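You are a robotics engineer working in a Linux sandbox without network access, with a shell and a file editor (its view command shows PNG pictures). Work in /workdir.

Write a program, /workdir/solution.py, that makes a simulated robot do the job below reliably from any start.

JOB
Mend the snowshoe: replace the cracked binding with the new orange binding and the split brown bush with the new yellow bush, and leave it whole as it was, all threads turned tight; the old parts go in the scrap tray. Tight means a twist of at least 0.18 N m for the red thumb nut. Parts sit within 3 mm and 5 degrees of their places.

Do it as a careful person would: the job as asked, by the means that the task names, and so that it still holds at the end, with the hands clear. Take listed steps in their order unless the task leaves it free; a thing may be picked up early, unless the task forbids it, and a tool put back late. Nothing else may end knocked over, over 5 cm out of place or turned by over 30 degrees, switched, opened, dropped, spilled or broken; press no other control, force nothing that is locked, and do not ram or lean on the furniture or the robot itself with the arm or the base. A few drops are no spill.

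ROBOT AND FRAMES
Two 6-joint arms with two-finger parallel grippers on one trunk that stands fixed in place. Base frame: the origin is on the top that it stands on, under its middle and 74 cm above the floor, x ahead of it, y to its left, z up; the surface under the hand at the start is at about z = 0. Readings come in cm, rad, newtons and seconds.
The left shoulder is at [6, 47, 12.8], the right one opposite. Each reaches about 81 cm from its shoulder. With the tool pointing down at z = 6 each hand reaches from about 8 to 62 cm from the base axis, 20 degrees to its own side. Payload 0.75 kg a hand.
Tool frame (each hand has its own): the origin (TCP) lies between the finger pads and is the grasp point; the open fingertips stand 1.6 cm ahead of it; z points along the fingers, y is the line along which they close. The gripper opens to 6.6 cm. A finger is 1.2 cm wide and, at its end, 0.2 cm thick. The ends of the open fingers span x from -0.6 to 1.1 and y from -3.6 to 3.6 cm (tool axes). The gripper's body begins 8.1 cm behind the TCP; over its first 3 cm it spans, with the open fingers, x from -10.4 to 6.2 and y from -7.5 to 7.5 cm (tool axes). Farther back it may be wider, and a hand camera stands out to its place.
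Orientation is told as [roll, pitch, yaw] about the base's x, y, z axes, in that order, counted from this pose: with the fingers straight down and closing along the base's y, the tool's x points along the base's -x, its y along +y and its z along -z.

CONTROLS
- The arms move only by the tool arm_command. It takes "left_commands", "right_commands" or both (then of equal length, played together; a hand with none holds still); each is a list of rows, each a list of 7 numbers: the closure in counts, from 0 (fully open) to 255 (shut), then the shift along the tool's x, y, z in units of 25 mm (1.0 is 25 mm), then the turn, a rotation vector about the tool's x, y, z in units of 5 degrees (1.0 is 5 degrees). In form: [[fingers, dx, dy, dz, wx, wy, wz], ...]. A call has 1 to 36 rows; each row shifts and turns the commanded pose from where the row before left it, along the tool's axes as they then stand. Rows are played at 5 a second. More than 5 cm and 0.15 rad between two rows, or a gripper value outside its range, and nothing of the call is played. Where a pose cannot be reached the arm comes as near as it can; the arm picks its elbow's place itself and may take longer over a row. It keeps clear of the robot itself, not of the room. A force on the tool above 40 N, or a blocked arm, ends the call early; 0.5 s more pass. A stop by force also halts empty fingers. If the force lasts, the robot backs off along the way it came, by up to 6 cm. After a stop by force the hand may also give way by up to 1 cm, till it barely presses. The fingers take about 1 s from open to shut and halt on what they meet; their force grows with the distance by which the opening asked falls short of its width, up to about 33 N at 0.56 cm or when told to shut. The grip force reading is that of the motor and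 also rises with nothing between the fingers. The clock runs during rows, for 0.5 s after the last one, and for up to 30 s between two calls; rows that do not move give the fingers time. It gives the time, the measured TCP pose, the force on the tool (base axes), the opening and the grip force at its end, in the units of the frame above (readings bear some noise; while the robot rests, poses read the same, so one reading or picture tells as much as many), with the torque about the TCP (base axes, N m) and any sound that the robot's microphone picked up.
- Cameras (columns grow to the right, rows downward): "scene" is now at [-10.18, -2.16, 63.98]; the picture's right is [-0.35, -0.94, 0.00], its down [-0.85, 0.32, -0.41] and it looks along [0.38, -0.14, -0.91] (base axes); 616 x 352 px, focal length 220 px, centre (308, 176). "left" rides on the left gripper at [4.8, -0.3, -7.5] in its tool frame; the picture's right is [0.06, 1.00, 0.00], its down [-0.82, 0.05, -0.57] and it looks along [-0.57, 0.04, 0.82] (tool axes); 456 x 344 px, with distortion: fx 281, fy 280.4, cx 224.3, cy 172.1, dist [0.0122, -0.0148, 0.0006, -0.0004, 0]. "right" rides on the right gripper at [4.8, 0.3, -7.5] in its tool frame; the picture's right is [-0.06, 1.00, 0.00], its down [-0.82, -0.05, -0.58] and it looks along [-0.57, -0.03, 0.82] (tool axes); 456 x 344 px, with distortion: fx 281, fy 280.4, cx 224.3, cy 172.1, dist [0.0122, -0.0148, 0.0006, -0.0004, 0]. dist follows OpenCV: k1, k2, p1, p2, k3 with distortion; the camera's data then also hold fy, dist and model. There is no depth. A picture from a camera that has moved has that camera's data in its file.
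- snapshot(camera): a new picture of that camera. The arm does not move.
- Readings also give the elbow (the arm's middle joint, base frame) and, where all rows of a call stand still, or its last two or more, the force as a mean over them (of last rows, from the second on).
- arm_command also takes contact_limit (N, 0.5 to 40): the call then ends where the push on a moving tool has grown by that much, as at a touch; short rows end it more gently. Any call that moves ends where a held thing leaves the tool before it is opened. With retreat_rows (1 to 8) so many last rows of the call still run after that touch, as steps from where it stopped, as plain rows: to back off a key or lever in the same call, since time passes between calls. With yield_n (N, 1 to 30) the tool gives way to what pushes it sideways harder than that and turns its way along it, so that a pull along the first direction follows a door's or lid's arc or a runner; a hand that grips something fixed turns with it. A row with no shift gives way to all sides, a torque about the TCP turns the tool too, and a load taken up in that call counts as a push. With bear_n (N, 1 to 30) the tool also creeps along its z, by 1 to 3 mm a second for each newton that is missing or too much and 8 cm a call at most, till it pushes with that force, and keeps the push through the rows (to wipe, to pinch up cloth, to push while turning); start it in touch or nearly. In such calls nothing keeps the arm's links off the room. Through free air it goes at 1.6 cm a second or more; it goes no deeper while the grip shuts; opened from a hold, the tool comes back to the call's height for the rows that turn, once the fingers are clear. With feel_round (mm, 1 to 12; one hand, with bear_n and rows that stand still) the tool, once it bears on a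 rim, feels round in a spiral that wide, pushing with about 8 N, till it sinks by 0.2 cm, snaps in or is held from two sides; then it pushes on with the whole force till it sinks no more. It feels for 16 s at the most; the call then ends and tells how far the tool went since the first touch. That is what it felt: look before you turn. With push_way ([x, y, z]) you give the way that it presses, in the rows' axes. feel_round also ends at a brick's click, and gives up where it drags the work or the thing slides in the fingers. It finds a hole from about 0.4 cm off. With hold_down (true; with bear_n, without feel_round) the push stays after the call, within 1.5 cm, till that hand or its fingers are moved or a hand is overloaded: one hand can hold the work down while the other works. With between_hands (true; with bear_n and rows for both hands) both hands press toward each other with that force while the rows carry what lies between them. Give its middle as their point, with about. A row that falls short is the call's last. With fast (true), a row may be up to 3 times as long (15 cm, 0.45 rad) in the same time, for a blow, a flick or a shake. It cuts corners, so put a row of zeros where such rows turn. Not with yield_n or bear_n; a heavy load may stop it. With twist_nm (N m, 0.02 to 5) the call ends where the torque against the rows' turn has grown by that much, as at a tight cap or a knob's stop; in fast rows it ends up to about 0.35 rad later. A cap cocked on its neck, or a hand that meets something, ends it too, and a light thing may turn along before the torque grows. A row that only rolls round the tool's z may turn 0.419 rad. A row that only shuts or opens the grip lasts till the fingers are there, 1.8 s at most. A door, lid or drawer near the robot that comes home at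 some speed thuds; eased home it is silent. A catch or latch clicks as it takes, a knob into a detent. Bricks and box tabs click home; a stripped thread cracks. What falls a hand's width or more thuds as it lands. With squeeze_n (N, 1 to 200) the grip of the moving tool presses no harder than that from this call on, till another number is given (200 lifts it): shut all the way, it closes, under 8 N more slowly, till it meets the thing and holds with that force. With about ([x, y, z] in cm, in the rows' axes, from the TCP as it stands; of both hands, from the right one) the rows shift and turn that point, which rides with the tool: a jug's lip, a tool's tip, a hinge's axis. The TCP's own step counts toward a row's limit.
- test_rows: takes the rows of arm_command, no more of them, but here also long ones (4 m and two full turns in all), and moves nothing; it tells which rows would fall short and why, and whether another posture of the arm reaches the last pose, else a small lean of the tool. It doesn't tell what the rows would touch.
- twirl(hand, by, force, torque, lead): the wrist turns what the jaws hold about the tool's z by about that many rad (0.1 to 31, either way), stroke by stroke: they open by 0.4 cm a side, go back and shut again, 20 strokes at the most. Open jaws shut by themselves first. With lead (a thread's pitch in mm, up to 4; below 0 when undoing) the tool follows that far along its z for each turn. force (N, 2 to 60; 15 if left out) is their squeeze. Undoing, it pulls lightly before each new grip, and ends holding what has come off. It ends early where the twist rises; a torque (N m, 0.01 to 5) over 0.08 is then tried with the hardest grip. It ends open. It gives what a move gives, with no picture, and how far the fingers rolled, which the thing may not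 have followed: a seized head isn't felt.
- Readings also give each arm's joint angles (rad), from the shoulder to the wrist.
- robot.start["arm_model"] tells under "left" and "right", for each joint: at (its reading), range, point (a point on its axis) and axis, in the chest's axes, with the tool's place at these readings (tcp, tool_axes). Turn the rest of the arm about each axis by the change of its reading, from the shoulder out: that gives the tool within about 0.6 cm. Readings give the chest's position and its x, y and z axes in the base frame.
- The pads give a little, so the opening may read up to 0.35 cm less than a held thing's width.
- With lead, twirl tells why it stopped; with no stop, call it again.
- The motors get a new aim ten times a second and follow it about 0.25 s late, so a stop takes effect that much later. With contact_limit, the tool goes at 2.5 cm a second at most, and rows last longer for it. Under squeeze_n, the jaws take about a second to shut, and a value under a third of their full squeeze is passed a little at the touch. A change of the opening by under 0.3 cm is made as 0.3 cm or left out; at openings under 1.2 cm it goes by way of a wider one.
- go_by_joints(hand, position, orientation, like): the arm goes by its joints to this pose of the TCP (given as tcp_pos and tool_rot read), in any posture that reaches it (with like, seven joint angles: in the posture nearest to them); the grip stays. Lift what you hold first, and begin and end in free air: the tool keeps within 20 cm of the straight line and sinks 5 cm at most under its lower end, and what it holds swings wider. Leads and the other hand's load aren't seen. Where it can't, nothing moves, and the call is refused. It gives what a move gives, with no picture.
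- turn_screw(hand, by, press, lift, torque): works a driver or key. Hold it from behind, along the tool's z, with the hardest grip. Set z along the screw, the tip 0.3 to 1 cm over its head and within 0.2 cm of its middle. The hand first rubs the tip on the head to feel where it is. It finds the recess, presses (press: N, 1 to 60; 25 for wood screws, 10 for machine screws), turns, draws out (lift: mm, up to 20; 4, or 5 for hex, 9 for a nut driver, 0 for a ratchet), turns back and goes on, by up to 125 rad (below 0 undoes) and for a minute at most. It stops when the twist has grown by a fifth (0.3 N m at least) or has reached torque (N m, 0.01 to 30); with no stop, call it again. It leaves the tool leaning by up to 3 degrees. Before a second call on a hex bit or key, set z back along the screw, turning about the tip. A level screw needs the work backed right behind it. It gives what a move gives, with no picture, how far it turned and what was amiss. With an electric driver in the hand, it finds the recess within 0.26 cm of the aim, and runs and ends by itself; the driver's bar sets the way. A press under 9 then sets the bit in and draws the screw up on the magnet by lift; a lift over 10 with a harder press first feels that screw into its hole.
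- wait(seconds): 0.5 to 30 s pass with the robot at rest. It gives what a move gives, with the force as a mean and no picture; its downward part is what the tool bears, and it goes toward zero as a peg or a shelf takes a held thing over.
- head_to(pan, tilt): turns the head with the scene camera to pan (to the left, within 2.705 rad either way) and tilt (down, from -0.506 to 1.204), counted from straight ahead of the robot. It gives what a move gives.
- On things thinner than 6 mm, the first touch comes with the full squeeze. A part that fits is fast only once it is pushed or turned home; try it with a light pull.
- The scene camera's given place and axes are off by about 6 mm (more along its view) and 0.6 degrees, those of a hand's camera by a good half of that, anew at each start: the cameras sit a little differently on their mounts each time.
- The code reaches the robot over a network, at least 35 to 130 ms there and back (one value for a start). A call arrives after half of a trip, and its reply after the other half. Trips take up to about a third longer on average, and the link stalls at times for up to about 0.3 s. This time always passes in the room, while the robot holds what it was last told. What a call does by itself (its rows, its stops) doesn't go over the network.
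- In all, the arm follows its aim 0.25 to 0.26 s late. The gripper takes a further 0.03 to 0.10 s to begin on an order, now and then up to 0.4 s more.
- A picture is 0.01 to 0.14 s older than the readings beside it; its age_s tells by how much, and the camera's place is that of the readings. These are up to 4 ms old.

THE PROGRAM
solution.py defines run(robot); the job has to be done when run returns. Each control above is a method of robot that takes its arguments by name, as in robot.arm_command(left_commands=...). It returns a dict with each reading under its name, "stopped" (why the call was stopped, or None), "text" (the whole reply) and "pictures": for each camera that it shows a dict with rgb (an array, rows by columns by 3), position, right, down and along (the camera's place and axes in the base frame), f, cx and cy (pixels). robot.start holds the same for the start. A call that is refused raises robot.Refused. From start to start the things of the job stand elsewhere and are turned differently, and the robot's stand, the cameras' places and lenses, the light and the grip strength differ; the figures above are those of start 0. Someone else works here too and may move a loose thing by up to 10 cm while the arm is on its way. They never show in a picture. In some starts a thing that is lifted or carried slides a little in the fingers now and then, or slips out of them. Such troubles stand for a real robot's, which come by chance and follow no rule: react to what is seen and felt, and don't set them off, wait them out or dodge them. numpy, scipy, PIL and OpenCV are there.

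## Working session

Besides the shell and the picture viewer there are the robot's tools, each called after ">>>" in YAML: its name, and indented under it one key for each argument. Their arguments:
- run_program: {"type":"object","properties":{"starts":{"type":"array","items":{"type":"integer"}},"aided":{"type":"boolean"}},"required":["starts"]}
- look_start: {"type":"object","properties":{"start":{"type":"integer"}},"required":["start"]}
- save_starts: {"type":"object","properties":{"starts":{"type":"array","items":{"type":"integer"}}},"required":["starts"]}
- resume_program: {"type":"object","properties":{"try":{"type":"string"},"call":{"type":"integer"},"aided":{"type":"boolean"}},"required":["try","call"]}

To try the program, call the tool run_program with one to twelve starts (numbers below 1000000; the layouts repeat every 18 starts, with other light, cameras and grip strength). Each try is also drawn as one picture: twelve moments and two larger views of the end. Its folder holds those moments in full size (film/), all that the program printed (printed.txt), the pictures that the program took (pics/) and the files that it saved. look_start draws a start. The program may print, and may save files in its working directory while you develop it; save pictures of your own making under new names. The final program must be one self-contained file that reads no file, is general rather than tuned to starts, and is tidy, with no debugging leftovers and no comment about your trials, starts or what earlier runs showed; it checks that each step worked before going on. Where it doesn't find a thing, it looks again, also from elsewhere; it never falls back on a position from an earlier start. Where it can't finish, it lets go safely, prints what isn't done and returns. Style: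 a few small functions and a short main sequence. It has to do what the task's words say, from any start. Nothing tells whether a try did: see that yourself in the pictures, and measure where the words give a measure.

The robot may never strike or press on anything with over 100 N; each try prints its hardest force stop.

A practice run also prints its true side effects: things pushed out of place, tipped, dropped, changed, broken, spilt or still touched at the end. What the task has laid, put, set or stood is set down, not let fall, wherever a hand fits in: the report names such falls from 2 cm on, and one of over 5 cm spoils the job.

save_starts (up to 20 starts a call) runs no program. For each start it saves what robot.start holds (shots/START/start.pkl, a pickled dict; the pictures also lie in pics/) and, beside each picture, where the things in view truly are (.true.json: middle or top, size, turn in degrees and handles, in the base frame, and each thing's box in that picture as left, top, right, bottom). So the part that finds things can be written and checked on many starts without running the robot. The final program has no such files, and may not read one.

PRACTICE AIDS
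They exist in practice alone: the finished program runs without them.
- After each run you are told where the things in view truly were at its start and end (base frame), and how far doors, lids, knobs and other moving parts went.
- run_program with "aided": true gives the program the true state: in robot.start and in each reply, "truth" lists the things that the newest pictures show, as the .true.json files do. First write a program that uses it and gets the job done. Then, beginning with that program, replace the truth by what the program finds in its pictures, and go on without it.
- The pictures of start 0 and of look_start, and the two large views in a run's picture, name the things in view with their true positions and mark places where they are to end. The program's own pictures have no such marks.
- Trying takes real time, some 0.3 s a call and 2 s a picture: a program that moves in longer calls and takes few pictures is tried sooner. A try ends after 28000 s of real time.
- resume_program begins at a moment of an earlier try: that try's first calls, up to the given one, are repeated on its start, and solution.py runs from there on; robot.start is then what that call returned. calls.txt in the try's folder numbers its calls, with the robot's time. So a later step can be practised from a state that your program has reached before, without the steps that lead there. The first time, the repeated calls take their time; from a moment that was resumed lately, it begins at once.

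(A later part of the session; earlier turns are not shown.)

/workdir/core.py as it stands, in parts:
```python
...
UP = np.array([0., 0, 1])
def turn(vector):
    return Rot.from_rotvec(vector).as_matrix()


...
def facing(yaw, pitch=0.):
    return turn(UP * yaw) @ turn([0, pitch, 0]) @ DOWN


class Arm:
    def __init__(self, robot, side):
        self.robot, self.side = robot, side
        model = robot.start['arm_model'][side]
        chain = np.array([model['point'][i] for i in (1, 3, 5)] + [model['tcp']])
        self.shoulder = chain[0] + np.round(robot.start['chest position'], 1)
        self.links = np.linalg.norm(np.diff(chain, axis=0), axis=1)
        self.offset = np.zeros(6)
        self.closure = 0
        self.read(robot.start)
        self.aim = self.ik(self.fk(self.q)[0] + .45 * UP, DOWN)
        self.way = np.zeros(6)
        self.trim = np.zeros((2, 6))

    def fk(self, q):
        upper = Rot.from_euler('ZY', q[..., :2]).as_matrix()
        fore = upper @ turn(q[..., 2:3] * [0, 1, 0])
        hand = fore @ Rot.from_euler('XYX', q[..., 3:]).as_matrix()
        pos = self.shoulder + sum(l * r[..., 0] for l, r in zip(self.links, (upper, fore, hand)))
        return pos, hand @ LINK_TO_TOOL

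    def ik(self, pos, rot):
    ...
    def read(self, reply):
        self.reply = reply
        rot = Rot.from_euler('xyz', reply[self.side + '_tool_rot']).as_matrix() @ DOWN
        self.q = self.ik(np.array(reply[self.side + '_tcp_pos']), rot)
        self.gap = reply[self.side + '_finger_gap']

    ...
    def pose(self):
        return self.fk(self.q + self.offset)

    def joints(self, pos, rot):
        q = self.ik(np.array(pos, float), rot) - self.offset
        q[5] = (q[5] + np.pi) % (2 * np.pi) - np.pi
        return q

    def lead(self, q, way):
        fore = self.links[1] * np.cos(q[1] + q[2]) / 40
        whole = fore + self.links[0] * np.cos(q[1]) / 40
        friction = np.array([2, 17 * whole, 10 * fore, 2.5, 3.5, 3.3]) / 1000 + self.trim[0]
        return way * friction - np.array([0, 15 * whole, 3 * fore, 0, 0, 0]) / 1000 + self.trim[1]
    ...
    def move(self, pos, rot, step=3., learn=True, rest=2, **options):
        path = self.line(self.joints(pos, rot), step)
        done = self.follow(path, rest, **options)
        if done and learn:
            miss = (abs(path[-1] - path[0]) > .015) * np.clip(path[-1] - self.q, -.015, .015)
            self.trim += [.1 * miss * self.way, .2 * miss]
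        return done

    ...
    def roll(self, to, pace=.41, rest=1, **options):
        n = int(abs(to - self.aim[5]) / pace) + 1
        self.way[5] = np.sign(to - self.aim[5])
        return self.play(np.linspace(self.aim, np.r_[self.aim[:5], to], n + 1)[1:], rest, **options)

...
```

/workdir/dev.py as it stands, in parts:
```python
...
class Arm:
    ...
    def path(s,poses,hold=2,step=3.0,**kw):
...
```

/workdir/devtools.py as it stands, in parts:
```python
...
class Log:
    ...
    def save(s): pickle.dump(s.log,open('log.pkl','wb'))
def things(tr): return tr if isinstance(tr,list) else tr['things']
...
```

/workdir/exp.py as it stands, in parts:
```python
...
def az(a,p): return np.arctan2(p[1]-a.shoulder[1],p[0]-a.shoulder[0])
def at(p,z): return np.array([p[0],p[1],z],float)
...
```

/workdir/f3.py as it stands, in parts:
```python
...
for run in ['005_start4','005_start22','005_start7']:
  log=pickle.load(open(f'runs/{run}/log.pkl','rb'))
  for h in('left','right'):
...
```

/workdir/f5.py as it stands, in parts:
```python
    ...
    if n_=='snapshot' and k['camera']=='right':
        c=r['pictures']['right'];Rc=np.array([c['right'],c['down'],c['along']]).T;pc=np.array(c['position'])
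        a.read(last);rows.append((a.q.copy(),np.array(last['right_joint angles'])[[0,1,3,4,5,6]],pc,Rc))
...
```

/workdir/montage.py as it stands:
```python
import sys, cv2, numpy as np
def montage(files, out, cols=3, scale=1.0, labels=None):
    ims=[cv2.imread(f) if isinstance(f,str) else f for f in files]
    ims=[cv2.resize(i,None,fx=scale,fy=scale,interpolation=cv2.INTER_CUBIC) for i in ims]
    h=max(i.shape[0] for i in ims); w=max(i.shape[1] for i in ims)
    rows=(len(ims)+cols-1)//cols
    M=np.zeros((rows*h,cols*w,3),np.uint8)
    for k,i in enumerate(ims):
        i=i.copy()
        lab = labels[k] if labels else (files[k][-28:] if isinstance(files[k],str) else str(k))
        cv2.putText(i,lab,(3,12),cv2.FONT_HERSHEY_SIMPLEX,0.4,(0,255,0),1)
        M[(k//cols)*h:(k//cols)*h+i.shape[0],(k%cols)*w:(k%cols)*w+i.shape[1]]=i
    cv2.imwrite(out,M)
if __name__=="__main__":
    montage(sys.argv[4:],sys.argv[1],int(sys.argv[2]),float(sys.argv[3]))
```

View /workdir/v/a.png

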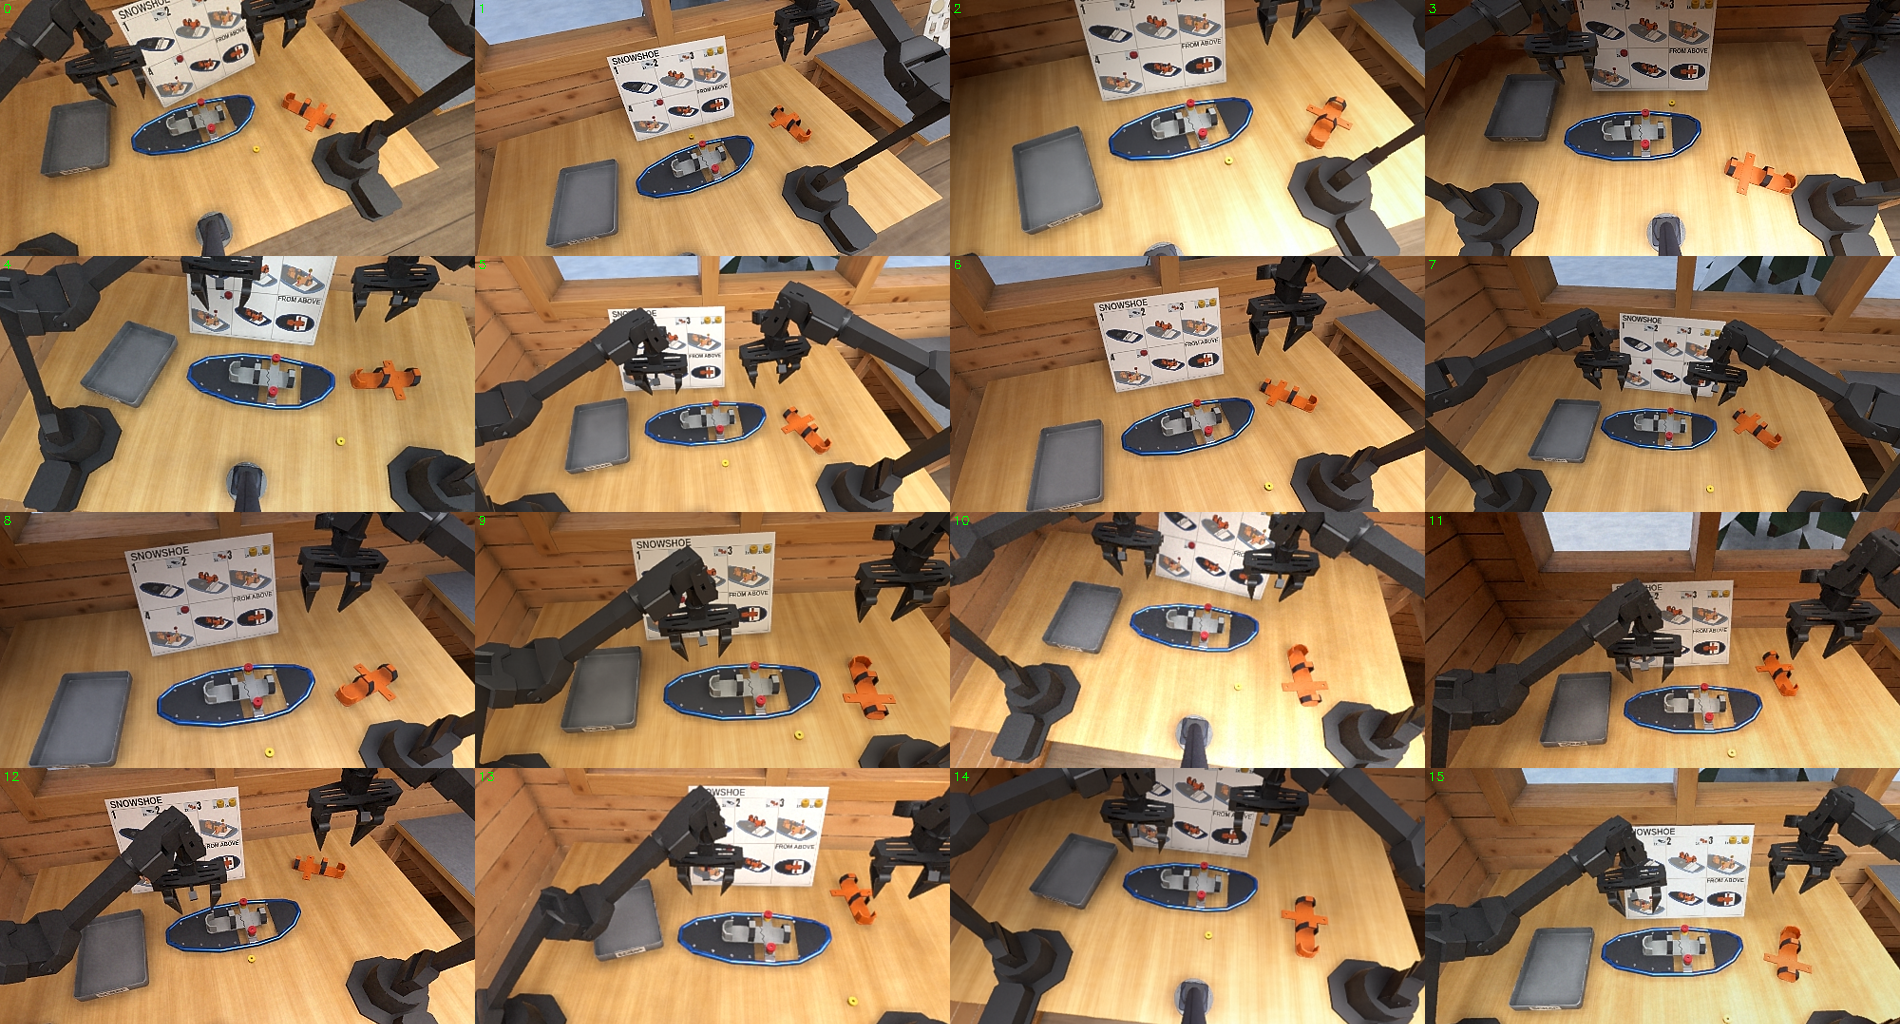

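```bash
cd /workdir && python3 - <<'P'
import re
s=open('core.py').read()
s=s.replace('''    def joints(self, pos, rot):
        q = self.ik(np.array(pos, float), rot) - self.offset
''','''    def joints(self, pos, rot):
        """Readings that put the tool at a pose; beyond its reach the tool leans outward."""
        pos = np.array(pos, float)
        across = np.cross(pos - self.shoulder, UP)
        for lean in np.arange(0, .8, .004):
            q = self.ik(pos, turn(across * lean / np.linalg.norm(across)) @ rot) - self.offset
            if min(q[2], q[2] + self.offset[2]) > .3:
                break
''')
open('core.py','w').write(s)
P
cat > solution.py <<'P'
import sys; sys.path.insert(0,'/workdir')
from exp import *
def run(robot):
    robot=Log(robot);a=Arm(robot,'right');b=Arm(robot,'left')
    T={t['name']:np.array(t['centre']) for t in things(robot.start['truth']) if 'centre' in t}
    S=at(T['blue snowshoe'],0)-[0,4.6,0]
    def home(h): h.move(h.shoulder+[28,0,12],facing(0))
    def look(h,p,yaw,pitch=0):
        h.move(p,facing(yaw,pitch));robot.snapshot(camera=h.side)
    home(a);home(b);robot.head_to(pan=0,tilt=1.1);robot.snapshot(camera='scene')
    robot.snapshot(camera='right');robot.snapshot(camera='left')
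    for x,y,z,yaw,pitch in[(-3,0,20,0,0),(0,8,15,-1.4,0),(-10,-10,15,.8,-.45),(0,-7,14,1.6,0),(3,2,14,3.1,0),(-7,0,12,.8,0)]:
        look(a,S+[x,y,z],yaw,pitch)
    for n,z in(('new yellow bush',13),('new yellow bush',8),('orange binding',18),('orange binding',13)):
        p=T[n];a.move(at(a.pose[0],16),a.pose[1]) if z==18 else 0;look(a,at(p,z),az(a,p))
    home(a)
    for x,y,z,yaw,pitch in[(-3,20,20,0,0),(0,24,13,-1.6,0),(0,18,14,1.5,0),(3,18,14,-3.1,0),(0,16,17,-1.57,-.3),(-8,16,11,-.8,0)]:
        look(b,S+[x,y,z],yaw,pitch)
    p=T['scrap tray'];look(b,at(p,20),az(b,p));home(b)
    robot.save()
P
```

```text
(no output)
```

>>> run_program:
  starts: [1,2,3,6,8,10,11,12,14,16]
  aided: true

```text
start 1: the program crashed; ended at 0 s after 0 calls; force stops 0; side effects: none; picture: runs/017_start1/film.png
truly, at the start (base frame, cm): orange binding middle [35.9, -58.0, 2.7], turned 6.0 degrees; yellow bush middle [37.8, -19.5, 3.1], turned -90.0 degrees; new yellow bush middle [46.2, -18.1, 0.6], turned -11.0 degrees; red thumb nut middle [37.8, -19.5, 4.4], turned -90.0 degrees; red thumb nut middle [26.2, -19.5, 4.4], turned -90.0 degrees; cracked binding middle [32.0, -16.0, 4.7], turned -90.0 degrees; scrap tray top [33.6, 22.8, 0.4], turned -100.0 degrees; scrap tray middle [33.6, 22.8, 1.8], turned -100.0 degrees
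truly, at the end (base frame, cm): orange binding middle [35.9, -58.0, 2.7], turned 6.0 degrees; yellow bush middle [37.8, -19.5, 3.1], turned -90.0 degrees; new yellow bush middle [46.2, -18.1, 0.6], turned -11.0 degrees; red thumb nut middle [37.8, -19.5, 4.4], turned -90.0 degrees; red thumb nut middle [26.2, -19.5, 4.4], turned -90.0 degrees; cracked binding middle [32.0, -16.0, 4.7], turned -90.0 degrees; scrap tray top [33.6, 22.8, 0.4], turned -100.0 degrees; scrap tray middle [33.6, 22.8, 1.8], turned -100.0 degrees
Traceback (most recent call last):
  File "solution.py", line 6, in run
    S=at(T['blue snowshoe'],0)-[0,4.6,0]
         ~^^^^^^^^^^^^^^^^^
KeyError: 'blue snowshoe'

start 2: the program ran to its end; ended at 83 s after 44 calls; force stops 0; side effects: none; picture: runs/017_start2/film.png
truly, at the start (base frame, cm): orange binding middle [26.5, -58.2, 2.7], turned -52.0 degrees; yellow bush middle [42.8, -19.5, 3.1], turned -90.0 degrees; new yellow bush middle [22.4, -24.6, 0.6], turned -171.0 degrees; red thumb nut middle [42.8, -19.5, 4.4], turned -90.0 degrees; red thumb nut middle [31.2, -19.5, 4.4], turned -90.0 degrees; cracked binding middle [37.0, -16.0, 4.7], turned -90.0 degrees; split brown bush middle [31.2, -19.5, 3.1], turned -90.0 degrees; scrap tray top [31.0, 22.2, 0.4], turned -83.0 degrees; blue snowshoe middle [37.0, -14.9, 2.5], turned -90.0 degrees; scrap tray middle [31.0, 22.2, 1.8], turned -83.0 degrees; snowshoe leaflet middle [63.5, -15.1, 13.3], turned -95.0 degrees
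truly, at the end (base frame, cm): orange binding middle [26.5, -58.2, 2.7], turned -52.0 degrees; yellow bush middle [42.8, -19.5, 3.1], turned -90.0 degrees; new yellow bush middle [22.4, -24.6, 0.6], turned -171.0 degrees; red thumb nut middle [42.8, -19.5, 4.4], turned -90.0 degrees; red thumb nut middle [31.2, -19.5, 4.4], turned -90.0 degrees; cracked binding middle [37.0, -16.0, 4.7], turned -90.0 degrees; scrap tray top [31.0, 22.2, 0.4], turned -83.0 degrees; scrap tray middle [31.0, 22.2, 1.8], turned -83.0 degrees; blue snowshoe middle [37.0, -14.9, 2.5], turned -90.0 degrees

start 3: the program ran to its end; ended at 88 s after 44 calls; force stops 0; side effects: none; picture: runs/017_start3/film.png
truly, at the start (base frame, cm): orange binding middle [16.3, -28.3, 2.7], turned 68.0 degrees; yellow bush middle [37.8, 5.5, 3.1], turned -90.0 degrees; new yellow bush middle [44.9, -3.6, 0.6], turned 21.0 degrees; red thumb nut middle [37.8, 5.5, 4.4], turned -90.0 degrees; red thumb nut middle [26.2, 5.5, 4.4], turned -90.0 degrees; cracked binding middle [32.0, 9.0, 4.7], turned -90.0 degrees; scrap tray top [44.5, 47.5, 0.4], turned -92.0 degrees; blue snowshoe middle [32.0, 10.1, 2.5], turned -90.0 degrees; snowshoe leaflet middle [60.9, 3.9, 13.3], turned -92.0 degrees; scrap tray middle [44.5, 47.5, 1.8], turned -92.0 degrees
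truly, at the end (base frame, cm): orange binding middle [16.3, -28.3, 2.7], turned 68.0 degrees; new yellow bush middle [44.9, -3.6, 0.6], turned 21.0 degrees; red thumb nut middle [37.8, 5.5, 4.4], turned -90.0 degrees; red thumb nut middle [26.2, 5.5, 4.4], turned -90.0 degrees; cracked binding middle [32.0, 9.0, 4.7], turned -90.0 degrees; scrap tray top [44.5, 47.5, 0.4], turned -92.0 degrees; scrap tray middle [44.5, 47.5, 1.8], turned -92.0 degrees; blue snowshoe middle [32.0, 10.1, 2.5], turned -90.0 degrees

start 6: the program ran to its end; ended at 84 s after 44 calls; force stops 0; side effects: none; picture: runs/017_start6/film.png
truly, at the start (base frame, cm): orange binding middle [40.2, -52.9, 2.7], turned 40.0 degrees; yellow bush middle [42.8, -19.5, 3.1], turned -90.0 degrees; new yellow bush middle [11.0, -30.5, 0.6], turned -154.0 degrees; red thumb nut middle [42.8, -19.5, 4.4], turned -90.0 degrees; red thumb nut middle [31.2, -19.5, 4.4], turned -90.0 degrees; cracked binding middle [37.0, -16.0, 4.7], turned -90.0 degrees; split brown bush middle [31.2, -19.5, 3.1], turned -90.0 degrees; scrap tray top [33.6, 22.6, 0.4], turned -94.0 degrees; scrap tray middle [33.6, 22.6, 1.8], turned -94.0 degrees; blue snowshoe middle [37.0, -14.9, 2.5], turned -90.0 degrees
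truly, at the end (base frame, cm): orange binding middle [40.2, -52.9, 2.7], turned 40.0 degrees; yellow bush middle [42.8, -19.5, 3.1], turned -90.0 degrees; new yellow bush middle [11.0, -30.5, 0.6], turned -154.0 degrees; red thumb nut middle [42.8, -19.5, 4.4], turned -90.0 degrees; red thumb nut middle [31.2, -19.5, 4.4], turned -90.0 degrees; cracked binding middle [37.0, -16.0, 4.7], turned -90.0 degrees; scrap tray top [33.6, 22.6, 0.4], turned -94.0 degrees; scrap tray middle [33.6, 22.6, 1.8], turned -94.0 degrees; blue snowshoe middle [37.0, -14.9, 2.5], turned -90.0 degrees

start 8: the program ran to its end; ended at 85 s after 44 calls; force stops 0; side effects: none; picture: runs/017_start8/film.png
truly, at the start (base frame, cm): orange binding middle [28.2, -47.7, 2.7], turned -71.0 degrees; yellow bush middle [37.8, -14.5, 3.1], turned -90.0 degrees; new yellow bush middle [13.8, -14.8, 0.6], turned 54.0 degrees; red thumb nut middle [37.8, -14.5, 4.4], turned -90.0 degrees; red thumb nut middle [26.2, -14.5, 4.4], turned -90.0 degrees; cracked binding middle [32.0, -11.0, 4.7], turned -90.0 degrees; scrap tray top [31.8, 30.1, 0.4], turned -97.0 degrees; scrap tray middle [31.8, 30.1, 1.8], turned -97.0 degrees; blue snowshoe middle [32.0, -9.9, 2.5], turned -90.0 degrees; snowshoe leaflet middle [62.0, -6.9, 13.3], turned -86.0 degrees
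truly, at the end (base frame, cm): orange binding middle [28.2, -47.7, 2.7], turned -71.0 degrees; new yellow bush middle [13.8, -14.8, 0.6], turned 54.0 degrees; red thumb nut middle [37.8, -14.5, 4.4], turned -90.0 degrees; red thumb nut middle [26.2, -14.5, 4.4], turned -90.0 degrees; cracked binding middle [32.0, -11.0, 4.7], turned -90.0 degrees; scrap tray top [31.8, 30.1, 0.4], turned -97.0 degrees; scrap tray middle [31.8, 30.1, 1.8], turned -97.0 degrees; blue snowshoe middle [32.0, -9.9, 2.5], turned -90.0 degrees

start 10: the program ran to its end; ended at 88 s after 44 calls; force stops 0; side effects: none; picture: runs/017_start10/film.png
truly, at the start (base frame, cm): orange binding middle [23.2, -31.9, 2.7], turned -169.0 degrees; yellow bush middle [42.8, 0.5, 3.1], turned -90.0 degrees; new yellow bush middle [16.4, -11.8, 0.6], turned -88.0 degrees; red thumb nut middle [42.8, 0.5, 4.4], turned -90.0 degrees; red thumb nut middle [31.2, 0.5, 4.4], turned -90.0 degrees; cracked binding middle [37.0, 4.0, 4.7], turned -90.0 degrees; split brown bush middle [31.2, 0.5, 3.1], turned -90.0 degrees; scrap tray top [35.6, 43.1, 0.4], turned -94.0 degrees; blue snowshoe middle [37.0, 5.1, 2.5], turned -90.0 degrees; scrap tray middle [35.6, 43.1, 1.8], turned -94.0 degrees; snowshoe leaflet middle [65.7, 0.4, 13.3], turned -100.0 degrees
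truly, at the end (base frame, cm): orange binding middle [23.2, -31.9, 2.7], turned -169.0 degrees; new yellow bush middle [16.4, -11.8, 0.6], turned -88.0 degrees; red thumb nut middle [42.8, 0.5, 4.4], turned -90.0 degrees; red thumb nut middle [31.2, 0.5, 4.4], turned -90.0 degrees; cracked binding middle [37.0, 4.0, 4.7], turned -90.0 degrees; scrap tray top [35.6, 43.1, 0.4], turned -94.0 degrees; scrap tray middle [35.6, 43.1, 1.8], turned -94.0 degrees

start 11: the program ran to its end; ended at 87 s after 44 calls; force stops 0; side effects: none; picture: runs/017_start11/film.png
truly, at the start (base frame, cm): orange binding middle [52.1, -43.8, 2.7], turned 5.0 degrees; new yellow bush middle [21.3, -20.2, 0.6], turned 171.0 degrees; red thumb nut middle [42.8, -14.5, 4.4], turned -90.0 degrees; red thumb nut middle [31.2, -14.5, 4.4], turned -90.0 degrees; cracked binding middle [37.0, -11.0, 4.7], turned -90.0 degrees; split brown bush middle [31.2, -14.5, 3.1], turned -90.0 degrees; scrap tray top [37.4, 26.4, 0.4], turned -87.0 degrees; blue snowshoe middle [37.0, -9.9, 2.5], turned -90.0 degrees; scrap tray middle [37.4, 26.4, 1.8], turned -87.0 degrees; snowshoe leaflet middle [66.3, -4.7, 13.3], turned -87.0 degrees
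truly, at the end (base frame, cm): orange binding middle [52.1, -43.8, 2.7], turned 5.0 degrees; yellow bush middle [42.8, -14.5, 3.1], turned -90.0 degrees; new yellow bush middle [21.3, -20.2, 0.6], turned 171.0 degrees; red thumb nut middle [42.8, -14.5, 4.4], turned -90.0 degrees; red thumb nut middle [31.2, -14.5, 4.4], turned -90.0 degrees; cracked binding middle [37.0, -11.0, 4.7], turned -90.0 degrees; scrap tray top [37.4, 26.4, 0.4], turned -87.0 degrees; scrap tray middle [37.4, 26.4, 1.8], turned -87.0 degrees; blue snowshoe middle [37.0, -9.9, 2.5], turned -90.0 degrees

start 12: the program ran to its end; ended at 89 s after 44 calls; force stops 0; side effects: none; picture: runs/017_start12/film.png
truly, at the start (base frame, cm): orange binding middle [57.1, -48.0, 2.7], turned 61.0 degrees; yellow bush middle [42.8, -14.5, 3.1], turned -90.0 degrees; new yellow bush middle [23.6, -12.6, 0.6], turned 52.0 degrees; red thumb nut middle [42.8, -14.5, 4.4], turned -90.0 degrees; red thumb nut middle [31.2, -14.5, 4.4], turned -90.0 degrees; cracked binding middle [37.0, -11.0, 4.7], turned -90.0 degrees; split brown bush middle [31.2, -14.5, 3.1], turned -90.0 degrees; scrap tray top [34.5, 27.8, 0.4], turned -87.0 degrees; blue snowshoe middle [37.0, -9.9, 2.5], turned -90.0 degrees; scrap tray middle [34.5, 27.8, 1.8], turned -87.0 degrees; snowshoe leaflet middle [68.0, 1.9, 13.3], turned -91.0 degrees
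truly, at the end (base frame, cm): orange binding middle [57.1, -48.0, 2.7], turned 61.0 degrees; new yellow bush middle [23.6, -12.6, 0.6], turned 52.0 degrees; red thumb nut middle [42.8, -14.5, 4.4], turned -90.0 degrees; red thumb nut middle [31.2, -14.5, 4.4], turned -90.0 degrees; cracked binding middle [37.0, -11.0, 4.7], turned -90.0 degrees; scrap tray top [34.5, 27.8, 0.4], turned -87.0 degrees; scrap tray middle [34.5, 27.8, 1.8], turned -87.0 degrees; blue snowshoe middle [37.0, -9.9, 2.5], turned -90.0 degrees

start 14: the program ran to its end; ended at 88 s after 44 calls; force stops 0; side effects: none; picture: runs/017_start14/film.png
truly, at the start (base frame, cm): orange binding middle [25.6, -32.2, 2.7], turned -5.0 degrees; new yellow bush middle [19.4, -2.8, 0.6], turned 76.0 degrees; red thumb nut middle [42.8, 0.5, 4.4], turned -90.0 degrees; red thumb nut middle [31.2, 0.5, 4.4], turned -90.0 degrees; cracked binding middle [37.0, 4.0, 4.7], turned -90.0 degrees; split brown bush middle [31.2, 0.5, 3.1], turned -90.0 degrees; scrap tray top [39.3, 44.1, 0.4], turned -102.0 degrees; blue snowshoe middle [37.0, 5.1, 2.5], turned -90.0 degrees; snowshoe leaflet middle [62.4, 6.0, 13.3], turned -92.0 degrees; scrap tray middle [39.3, 44.1, 1.8], turned -102.0 degrees
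truly, at the end (base frame, cm): orange binding middle [25.6, -32.2, 2.7], turned -5.0 degrees; new yellow bush middle [19.4, -2.8, 0.6], turned 76.0 degrees; red thumb nut middle [42.8, 0.5, 4.4], turned -90.0 degrees; red thumb nut middle [31.2, 0.5, 4.4], turned -90.0 degrees; cracked binding middle [37.0, 4.0, 4.7], turned -90.0 degrees; scrap tray top [39.3, 44.1, 0.4], turned -102.0 degrees; scrap tray middle [39.3, 44.1, 1.8], turned -102.0 degrees

start 16: the program ran to its end; ended at 83 s after 44 calls; force stops 0; side effects: none; picture: runs/017_start16/film.png
truly, at the start (base frame, cm): orange binding middle [34.2, -46.2, 2.7], turned 66.0 degrees; yellow bush middle [42.8, -14.5, 3.1], turned -90.0 degrees; new yellow bush middle [19.2, -35.4, 0.6], turned 154.0 degrees; red thumb nut middle [42.8, -14.5, 4.4], turned -90.0 degrees; red thumb nut middle [31.2, -14.5, 4.4], turned -90.0 degrees; cracked binding middle [37.0, -11.0, 4.7], turned -90.0 degrees; scrap tray top [24.5, 26.0, 0.4], turned -89.0 degrees; scrap tray middle [24.5, 26.0, 1.8], turned -89.0 degrees; blue snowshoe middle [37.0, -9.9, 2.5], turned -90.0 degrees
truly, at the end (base frame, cm): orange binding middle [34.2, -46.2, 2.7], turned 66.0 degrees; yellow bush middle [42.8, -14.5, 3.1], turned -90.0 degrees; new yellow bush middle [19.2, -35.4, 0.6], turned 154.0 degrees; red thumb nut middle [42.8, -14.5, 4.4], turned -90.0 degrees; red thumb nut middle [31.2, -14.5, 4.4], turned -90.0 degrees; cracked binding middle [37.0, -11.0, 4.7], turned -90.0 degrees; split brown bush middle [31.2, -14.5, 3.1], turned -90.0 degrees; scrap tray top [24.5, 26.0, 0.4], turned -89.0 degrees; scrap tray middle [24.5, 26.0, 1.8], turned -89.0 degrees; blue snowshoe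 middle [37.0, -9.9, 2.5], turned -90.0 degrees
```

```bash
cd /workdir
python3 - <<'P'
import glob,cv2,numpy as np
from montage import montage
ims=[]
for s in (3,):
    fs=[f for f in sorted(glob.glob(f'runs/017_start{s}/pics/*.png')) if '/000_' not in f and 'scene' not in f]
    ims+=[cv2.rotate(cv2.imread(f),cv2.ROTATE_180) for f in fs[2:]]
for s in (11,10,2):
    fs=[f for f in sorted(glob.glob(f'runs/017_start{s}/pics/*right.png'))]
    ims.append(cv2.rotate(np.percentile([cv2.imread(f) for f in fs[2:8]],85,axis=0).astype(np.uint8),cv2.ROTATE_180))
montage(ims,'v/a.png',5,.85)
P
```

```text
(no output)
```

View /workdir/v/a.png

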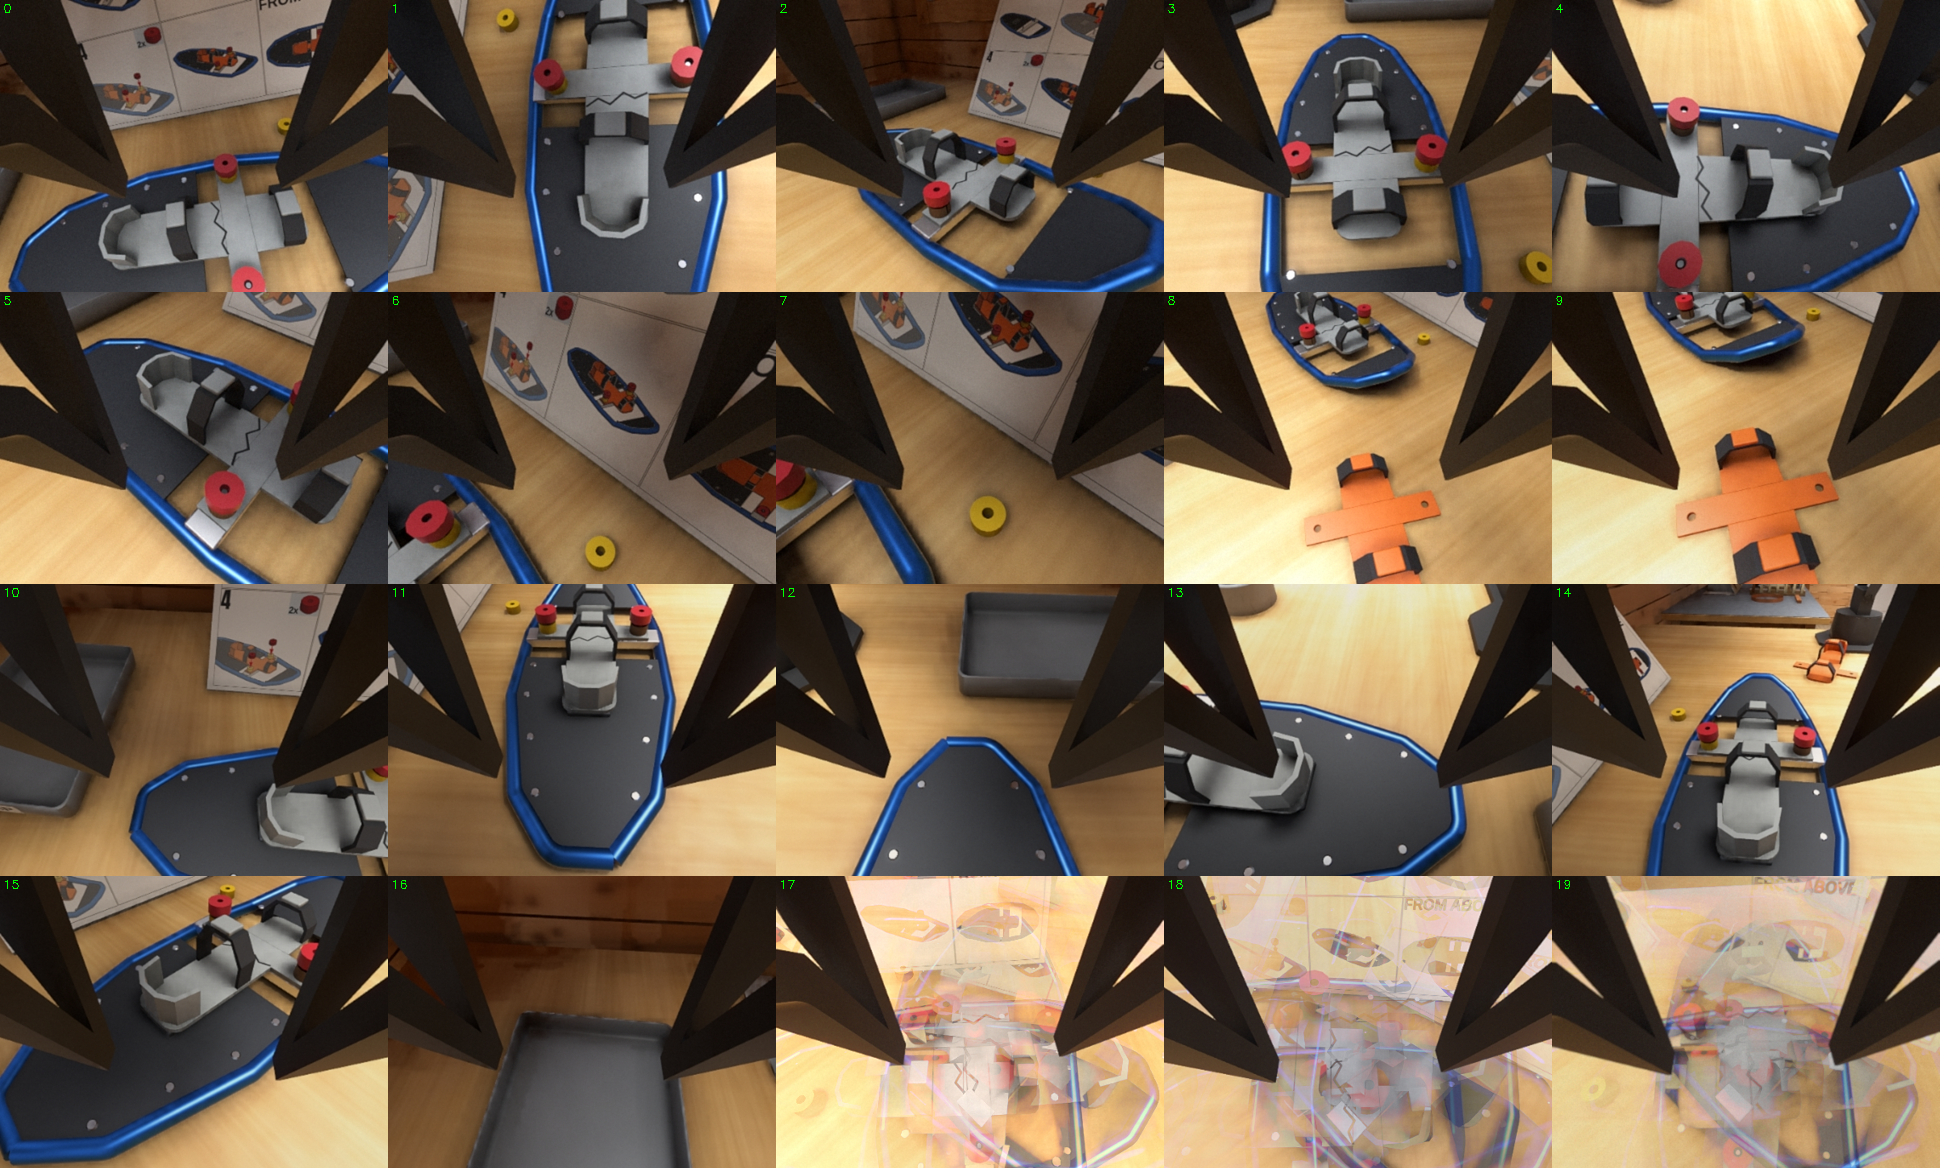

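```bash
cd /workdir && cat > vision.py <<'P'
import cv2
from scipy.optimize import least_squares
from core import *

# ---------------------------------------------------------------- shapes (cm, each in its own frame)

def mirrored(half):
    """Closes the right half of an outline."""
    half = np.array(half, float)
    return np.r_[half, half[::-1] * np.r_[-1, np.ones(half.shape[1] - 1)]]


def circle(radius, x=0., n=24):
    angles = np.arange(n) * 2 * np.pi / n
    return np.c_[x + radius * np.cos(angles), radius * np.sin(angles)]


def spread(corners, gap, margin=0.):
    """Points along a closed polygon, with the direction of each one's side."""
    points, ways = [], []
    for a, b in zip(corners, np.roll(corners, -1, axis=0)):
        length = np.linalg.norm(b - a)
        n = max(round((length - 2 * margin) / gap), 1)
        along = margin + (np.arange(n) + .5) / n * (length - 2 * margin)
        points += [a + (b - a) * s / length for s in along]
        ways += [(b - a) / length] * n
    return np.array(points), np.array(ways)


def prism(corners, low, high, gap=.4, margin=0.):
    """Silhouette of an upright prism: the foot of the walls facing the eye, the rim of the others."""
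    points, ways = spread(np.array(corners, float), gap, margin)

    def silhouette(eye):
        to_eye = eye[:2] - points
        faces_eye = to_eye[:, 0] * ways[:, 1] > to_eye[:, 1] * ways[:, 0]
        return np.c_[points, np.where(faces_eye, low, high)], np.c_[ways, 0 * faces_eye]
    return silhouette


def tube(corners, radius):
    points, ways = spread(corners, .5, .6)
    points, ways = np.r_[points, points], np.r_[ways, -ways]

    def silhouette(eye):
        out = np.cross(ways, eye - points)
        return points + radius * out / np.linalg.norm(out, axis=1, keepdims=True), ways
    return silhouette


FRAME = [tube(mirrored([[1.78, -16.67, 4.43], [5.16, -13.9, 2.86], [7.74, -8.49, 1.01], [8.77, -1.44, .97],
                        [8.6, 10.5, .83], [5.78, 21.6, .66], [2.15, 26.22, .57]]), .687)]
BINDING = [prism(mirrored([[1.4, -6.5], [2.9, -5], [2.9, -1.4], [7.1, -1.4], [7.1, 1.4], [2.9, 1.4], [2.9, 12], [1.4, 13.5]]), 0, .5, margin=.2)]
BUSH = [prism(circle(1.11), 0, 1.2)]
NUT = [prism(circle(1.29), 0, 1.5)]
TRAY = [prism(mirrored([[8.5, -13.5], [9.5, -12.5], [9.5, 12.5], [8.5, 13.5]]), 0, 3.5, 1.)]


def tint(rgb, colour):
    """How much each pixel is of the colour, from 0 to 1."""
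    r, g, b = np.moveaxis(rgb / (rgb.max(-1, keepdims=True) + 10), -1, 0)
    score = {'blue': lambda: (b - r - .1) / .2,
             'red': lambda: (r - 3 * g + 2 * b - .25) / .2,
             'yellow': lambda: (g - b - .42) / .12,
             'orange': lambda: np.minimum((r - g - .3) / .1, (g - b - .05) / .1),
             'grey': lambda: (.3 - abs(r - b)) / .12,
             'wood': lambda: np.minimum((r - b - .1) / .12, (g - b - .05) / .05),
             'dark': lambda: (110 - rgb.max(-1)) / 30,
             'any': lambda: r * 0 + 1}[colour]()
    return np.clip(score, 0, 1)


def placed(pose):
    """Axes and origin of poses [x, y, z, tilt about x, tilt about y, yaw]."""
    return turn(pose[..., 3:] * [1, 1, 0]) @ turn(pose[..., 3:] * UP), pose[..., :3]


class Thing:
    def __init__(self, name, shape, colour, ground='any', pose=(0, 0, 0, 0, 0, 0)):
        self.name, self.shape, self.colour, self.ground = name, shape, colour, ground
        self.pose = np.array(pose, float)

    def at(self, *point):
        rot, origin = placed(self.pose)
        return origin + rot @ point

    def outline(self, view):
        rot, origin = placed(self.pose)
        eye = (view.frame()[1] - origin) @ rot
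        return [np.concatenate(part) for part in zip(*(piece(eye) for piece in self.shape))]


class View:
    """A picture, and where its camera was by the arm's present calibration."""

    def __init__(self, picture, arm=None):
        self.picture, self.arm = picture, arm
        self.rgb = cv2.GaussianBlur(picture['rgb'].astype(np.float32), (0, 0), .6)
        self.axes = Rot.from_matrix(np.transpose([picture[k] for k in ('right', 'down', 'along')])).as_matrix()
        self.eye = np.array(picture['position'], float)
        self.free = np.pad(np.ones(np.subtract(self.rgb.shape[:2], 8), np.float32), 4)
        if arm:
            self.q, self.gap = arm.q.copy(), arm.gap
            pos, rot = arm.fk(self.q)
            self.axes, self.eye = rot.T @ self.axes, (self.eye - pos) @ rot

    def frame(self):
        if not self.arm:
            return self.axes, self.eye
        pos, rot = self.arm.fk(self.q + self.arm.offset)
        return rot @ turn(self.arm.mount[3:]) @ self.axes, pos + rot @ (self.eye + self.arm.mount[:3])

    def project(self, points, pose):
        """Pixels of points given in the frame of a pose (or of many poses)."""
        (axes, eye), (rot, origin), lens = self.frame(), placed(pose), self.picture
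        seen = points @ (rot.swapaxes(-1, -2) @ axes) + ((origin - eye) @ axes)[..., None, :]
        x, y = (np.clip(seen[..., i] / np.maximum(seen[..., 2], 1), -1.6, 1.6) for i in (0, 1))
        k1, k2, p1, p2, _ = lens.get('dist', np.zeros(5))
        r2 = x * x + y * y
        bend = 1 + r2 * (k1 + r2 * k2) + 2 * (p1 * y + p2 * x)
        return np.stack([(x * bend + p2 * r2) * lens['f'] + lens['cx'],
                         (y * bend + p1 * r2) * lens.get('fy', lens['f']) + lens['cy']], -1)

    def normals(self, points, ways, pose):
        """Pixels of outline points, the outward direction at each, and the pixels per cm there."""
        pixels = self.project(points, pose)
        along = (self.project(points + .02 * ways, pose) - pixels) / .02
        scale = np.linalg.norm(along, axis=-1, keepdims=True) + 1e-6
        return pixels, along[..., ::-1] * [-1, 1] / scale, scale


def sample(image, pixels):
    return cv2.remap(image, pixels.astype(np.float32), None, cv2.INTER_LINEAR)


def search(thing, view, reach, swing):
    """Moves the thing, by up to reach and swing, to where its outline best holds its colour."""
    points, ways = thing.outline(view)
    points, ways = (part[::len(part) // 70 + 1] for part in (points, ways))
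    inside = tint(view.rgb, thing.colour) * view.free
    outside = tint(view.rgb, thing.ground) * view.free * (1 - inside)
    rng = np.random.default_rng(0)
    span = np.array([reach, reach, 0, 0, 0, swing])
    poses = thing.pose + span * rng.uniform(-1, 1, (int(np.clip(reach ** 2 * (8 + 40 * swing), 600, 20000)), 6))
    for spread_cm in (1.5, .8, .4, .2, .1):
        pixels, out, scale = view.normals(points, ways, poses)
        within, beyond = sample(inside, pixels - .45 * scale * out), sample(outside, pixels + .6 * scale * out)
        score = (within * (.3 + .7 * beyond)).mean(1)
        best = poses[np.argsort(-score)[:30]]
        jitter = np.minimum(span, spread_cm * np.array([1, 1, 0, 0, 0, .12])) * rng.normal(size=(600, 6))
        poses = np.r_[best, np.repeat(best, 20, axis=0) + jitter]
    thing.pose = best[0]
    return score.max()


def edges(thing, view, reach):
    """Outline points of the thing, each with the edge found within reach pixels of it, and its normal."""
    points, ways = thing.outline(view)
    pixels, out, _ = view.normals(points, ways, thing.pose)
    steps = np.arange(-reach - 3, reach + 3.1, .5)
    lines = pixels[:, None] + out[:, None] * steps[:, None]
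    rgb, free = sample(view.rgb, lines), sample(view.free, lines)[:, 6:-6]
    mine, ground = tint(rgb, thing.colour), tint(rgb, thing.ground)
    fits = np.clip(mine[:, :-12] - mine[:, 12:], 0, 1) * ground[:, 12:] * free
    slope = np.linalg.norm(rgb[:, 7:-5] - rgb[:, 5:-7], axis=2)
    rows, best = np.arange(len(points)), (fits * slope)[:, 1:-1].argmax(1) + 1
    before, peak, after = (slope[rows, best + i] for i in (-1, 0, 1))
    good = (fits[rows, best] > .5) & (peak >= np.maximum(before, after)) & (peak > 6)
    shift = steps[best + 6] + .25 * (after - before) / np.maximum(2 * peak - before - after, 1e-3)
    return points[good], (pixels + out * shift[:, None])[good], out[good]


def misfit(view, found, pose):
    points, pixels, out = found
    return ((view.project(points, pose) - pixels) * out).sum(1)


def fit(thing, views, slack):
    """Refines the thing's pose, each part of it by about its slack; gives the share of its outline that matches."""
    start, slack, x = thing.pose.copy(), np.array(slack, float), np.zeros(6)
    for reach in (10, 6, 3, 2):
        found = [edges(thing, view, reach) for view in views]

        def residuals(x):
            miss = np.concatenate([misfit(v, f, start + slack * x) for v, f in zip(views, found)]) / (.15 * reach)
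            return np.r_[np.sign(miss) * np.sqrt(np.log1p(miss ** 2)), x]
        x = least_squares(residuals, x, max_nfev=8).x
        thing.pose = start + slack * x
    miss = np.concatenate([misfit(v, f, thing.pose) for v, f in zip(views, found)])
    thing.miss = miss
    return (abs(miss) < 1).sum() / sum(len(thing.outline(view)[0]) for view in views)
P
sed -i 's/        self.offset = np.zeros(6)/        self.offset, self.mount = np.zeros(6), np.zeros(6)/' core.py
cat > vt.py <<'P'
import pickle,glob,time
from vision import *
from devtools import things
from montage import montage
class Fake:
    def __init__(s,st):s.start=st
def load(run,arm_model=None):
    log=pickle.load(open(f'runs/{run}/log.pkl','rb'));st=log[0][2]
    if arm_model:st=dict(arm_model,**st)
    A={h:Arm(Fake(st),h) for h in('left','right')};V=[];T={}
    for n,k,r in log:
        if n!='snapshot' and 'left_tcp_pos' in r:
            for a in A.values():a.read(r)
        now={}
        for t in things(r.get('truth',[])):
            if 'centre' in t:T.setdefault(t['name'],t);now.setdefault(t['name'],[]).append(t)
        if n=='snapshot':
            v=View(r['pictures'][k['camera']],A.get(k['camera']));v.truth=now;V.append(v)
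    return A,V,T
def tpose(t,off=0,z=0):
    y=np.radians(t['yaw']+90);return np.r_[np.array(t['centre'][:2])-off*np.array([-np.sin(y),np.cos(y)]),z,0,0,y]
def draw(view,*ths,k=1,reach=2):
    im=cv2.resize(view.picture['rgb'][...,::-1],None,fx=k,fy=k,interpolation=cv2.INTER_CUBIC).copy()
    for t in ths:
        for u in view.project(t.outline(view)[0],t.pose):cv2.circle(im,tuple(np.int32((u+.5)*k)),0 if k<2 else 1,(255,0,255),-1)
        f=edges(t,view,reach);m=misfit(view,f,t.pose)
        for u,e in zip(f[1],m):cv2.circle(im,tuple(np.int32((u+.5)*k)),1,(0,255,0) if abs(e)<1 else (255,255,0),-1)
    return cv2.rotate(im,cv2.ROTATE_180) if view.arm else im
R17=[f'017_start{s}' for s in(2,3,6,8,10,11,12,14,16)]
np.set_printoptions(precision=2,suppress=True,linewidth=220)
P
cat > t1.py <<'P'
from vt import *
ims=[]
for run in R17:
    A,V,T=load(run);v=V[0];out=run[4:];ths=[]
    for name,shape,col,gr,c,reach,swing,off in[('blue snowshoe',FRAME,'blue','wood',(35,-5),25,.5,4.6),('orange binding',BINDING,'orange','any',(35,-35),35,np.pi,3.5),('new yellow bush',BUSH,'yellow','any',(30,-25),32,0,0),('scrap tray',TRAY,'grey','wood',(35,33),22,1.6,0)]:
        t=Thing(name,shape,col,gr,[*c,0,0,0,0]);t0=time.time();s=search(t,v,reach,swing);f=fit(t,[v],[1,1,0,0,0,.1]);e=t.pose-tpose(T[name],off)
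        e[5]=np.degrees((e[5]+np.pi/2)%np.pi-np.pi/2 if 'tray' in name else (e[5]+np.pi)%(2*np.pi)-np.pi)*('bush' not in name)
        out+=f' | {s:.2f} {f:.2f} {e[0]:.1f} {e[1]:.1f} {e[5]:.0f} {time.time()-t0:.1f}s';ths.append(t)
    print(out);ims.append(draw(v,*ths)[:260,40:580])
montage(ims,'v/a.png',3,1.15)
P
python3 t1.py
```

```text
start2 | 0.62 0.36 0.4 0.1 -1 0.3s | 0.83 0.66 0.3 0.3 1 0.2s | 0.32 0.29 1.0 -0.2 0 0.1s | 0.69 0.57 0.3 0.2 89 0.2s
start3 | 0.54 0.31 -1.3 -2.0 0 0.2s | 0.77 0.66 -0.3 -1.2 1 0.2s | 0.53 0.46 -0.2 -1.1 -0 0.1s | 0.55 0.49 -3.0 -3.2 -89 0.2s
start6 | 0.63 0.35 -1.0 -0.7 0 0.2s | 0.78 0.74 -0.5 -0.6 0 0.1s | 0.62 0.38 -0.3 -1.3 0 0.1s | 0.61 0.51 -2.0 -0.9 -88 0.2s
start8 | 0.63 0.25 -0.8 0.5 -1 0.2s | 0.92 0.77 -0.7 1.4 -1 0.2s | 0.59 0.29 0.1 0.8 -0 0.1s | 0.60 0.49 0.1 0.7 90 0.2s
start10 | 0.50 0.39 -0.2 0.1 -0 0.2s | 0.48 0.23 17.7 -39.1 169 0.2s | 0.10 0.00 0.7 -0.2 -0 0.0s | 0.58 0.84 -0.1 0.1 -89 0.2s
start11 | 0.37 0.31 -0.7 -1.0 -1 0.2s | 0.77 0.68 -1.0 0.3 -0 0.2s | 0.06 0.00 -0.6 -0.3 0 0.0s | 0.65 0.38 1.3 -1.1 -87 0.2s
start12 | 0.63 0.39 -0.2 -0.6 -0 0.2s | 0.64 0.74 -0.2 -0.3 -0 0.2s | 0.51 0.54 0.4 -0.9 -0 0.1s | 0.61 0.56 -0.6 -0.9 -90 0.2s
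start14 | 0.59 0.38 0.7 -0.0 0 0.2s | 0.85 0.75 0.8 -0.3 0 0.2s | 0.42 0.54 1.3 -0.3 -0 0.1s | 0.58 0.51 0.2 -0.6 -90 0.2s
start16 | 0.64 0.43 1.4 0.5 -0 0.2s | 0.79 0.74 1.6 0.6 -0 0.2s | 0.72 0.38 2.0 0.1 0 0.1s | 0.60 0.50 1.4 0.2 -88 0.1s
```

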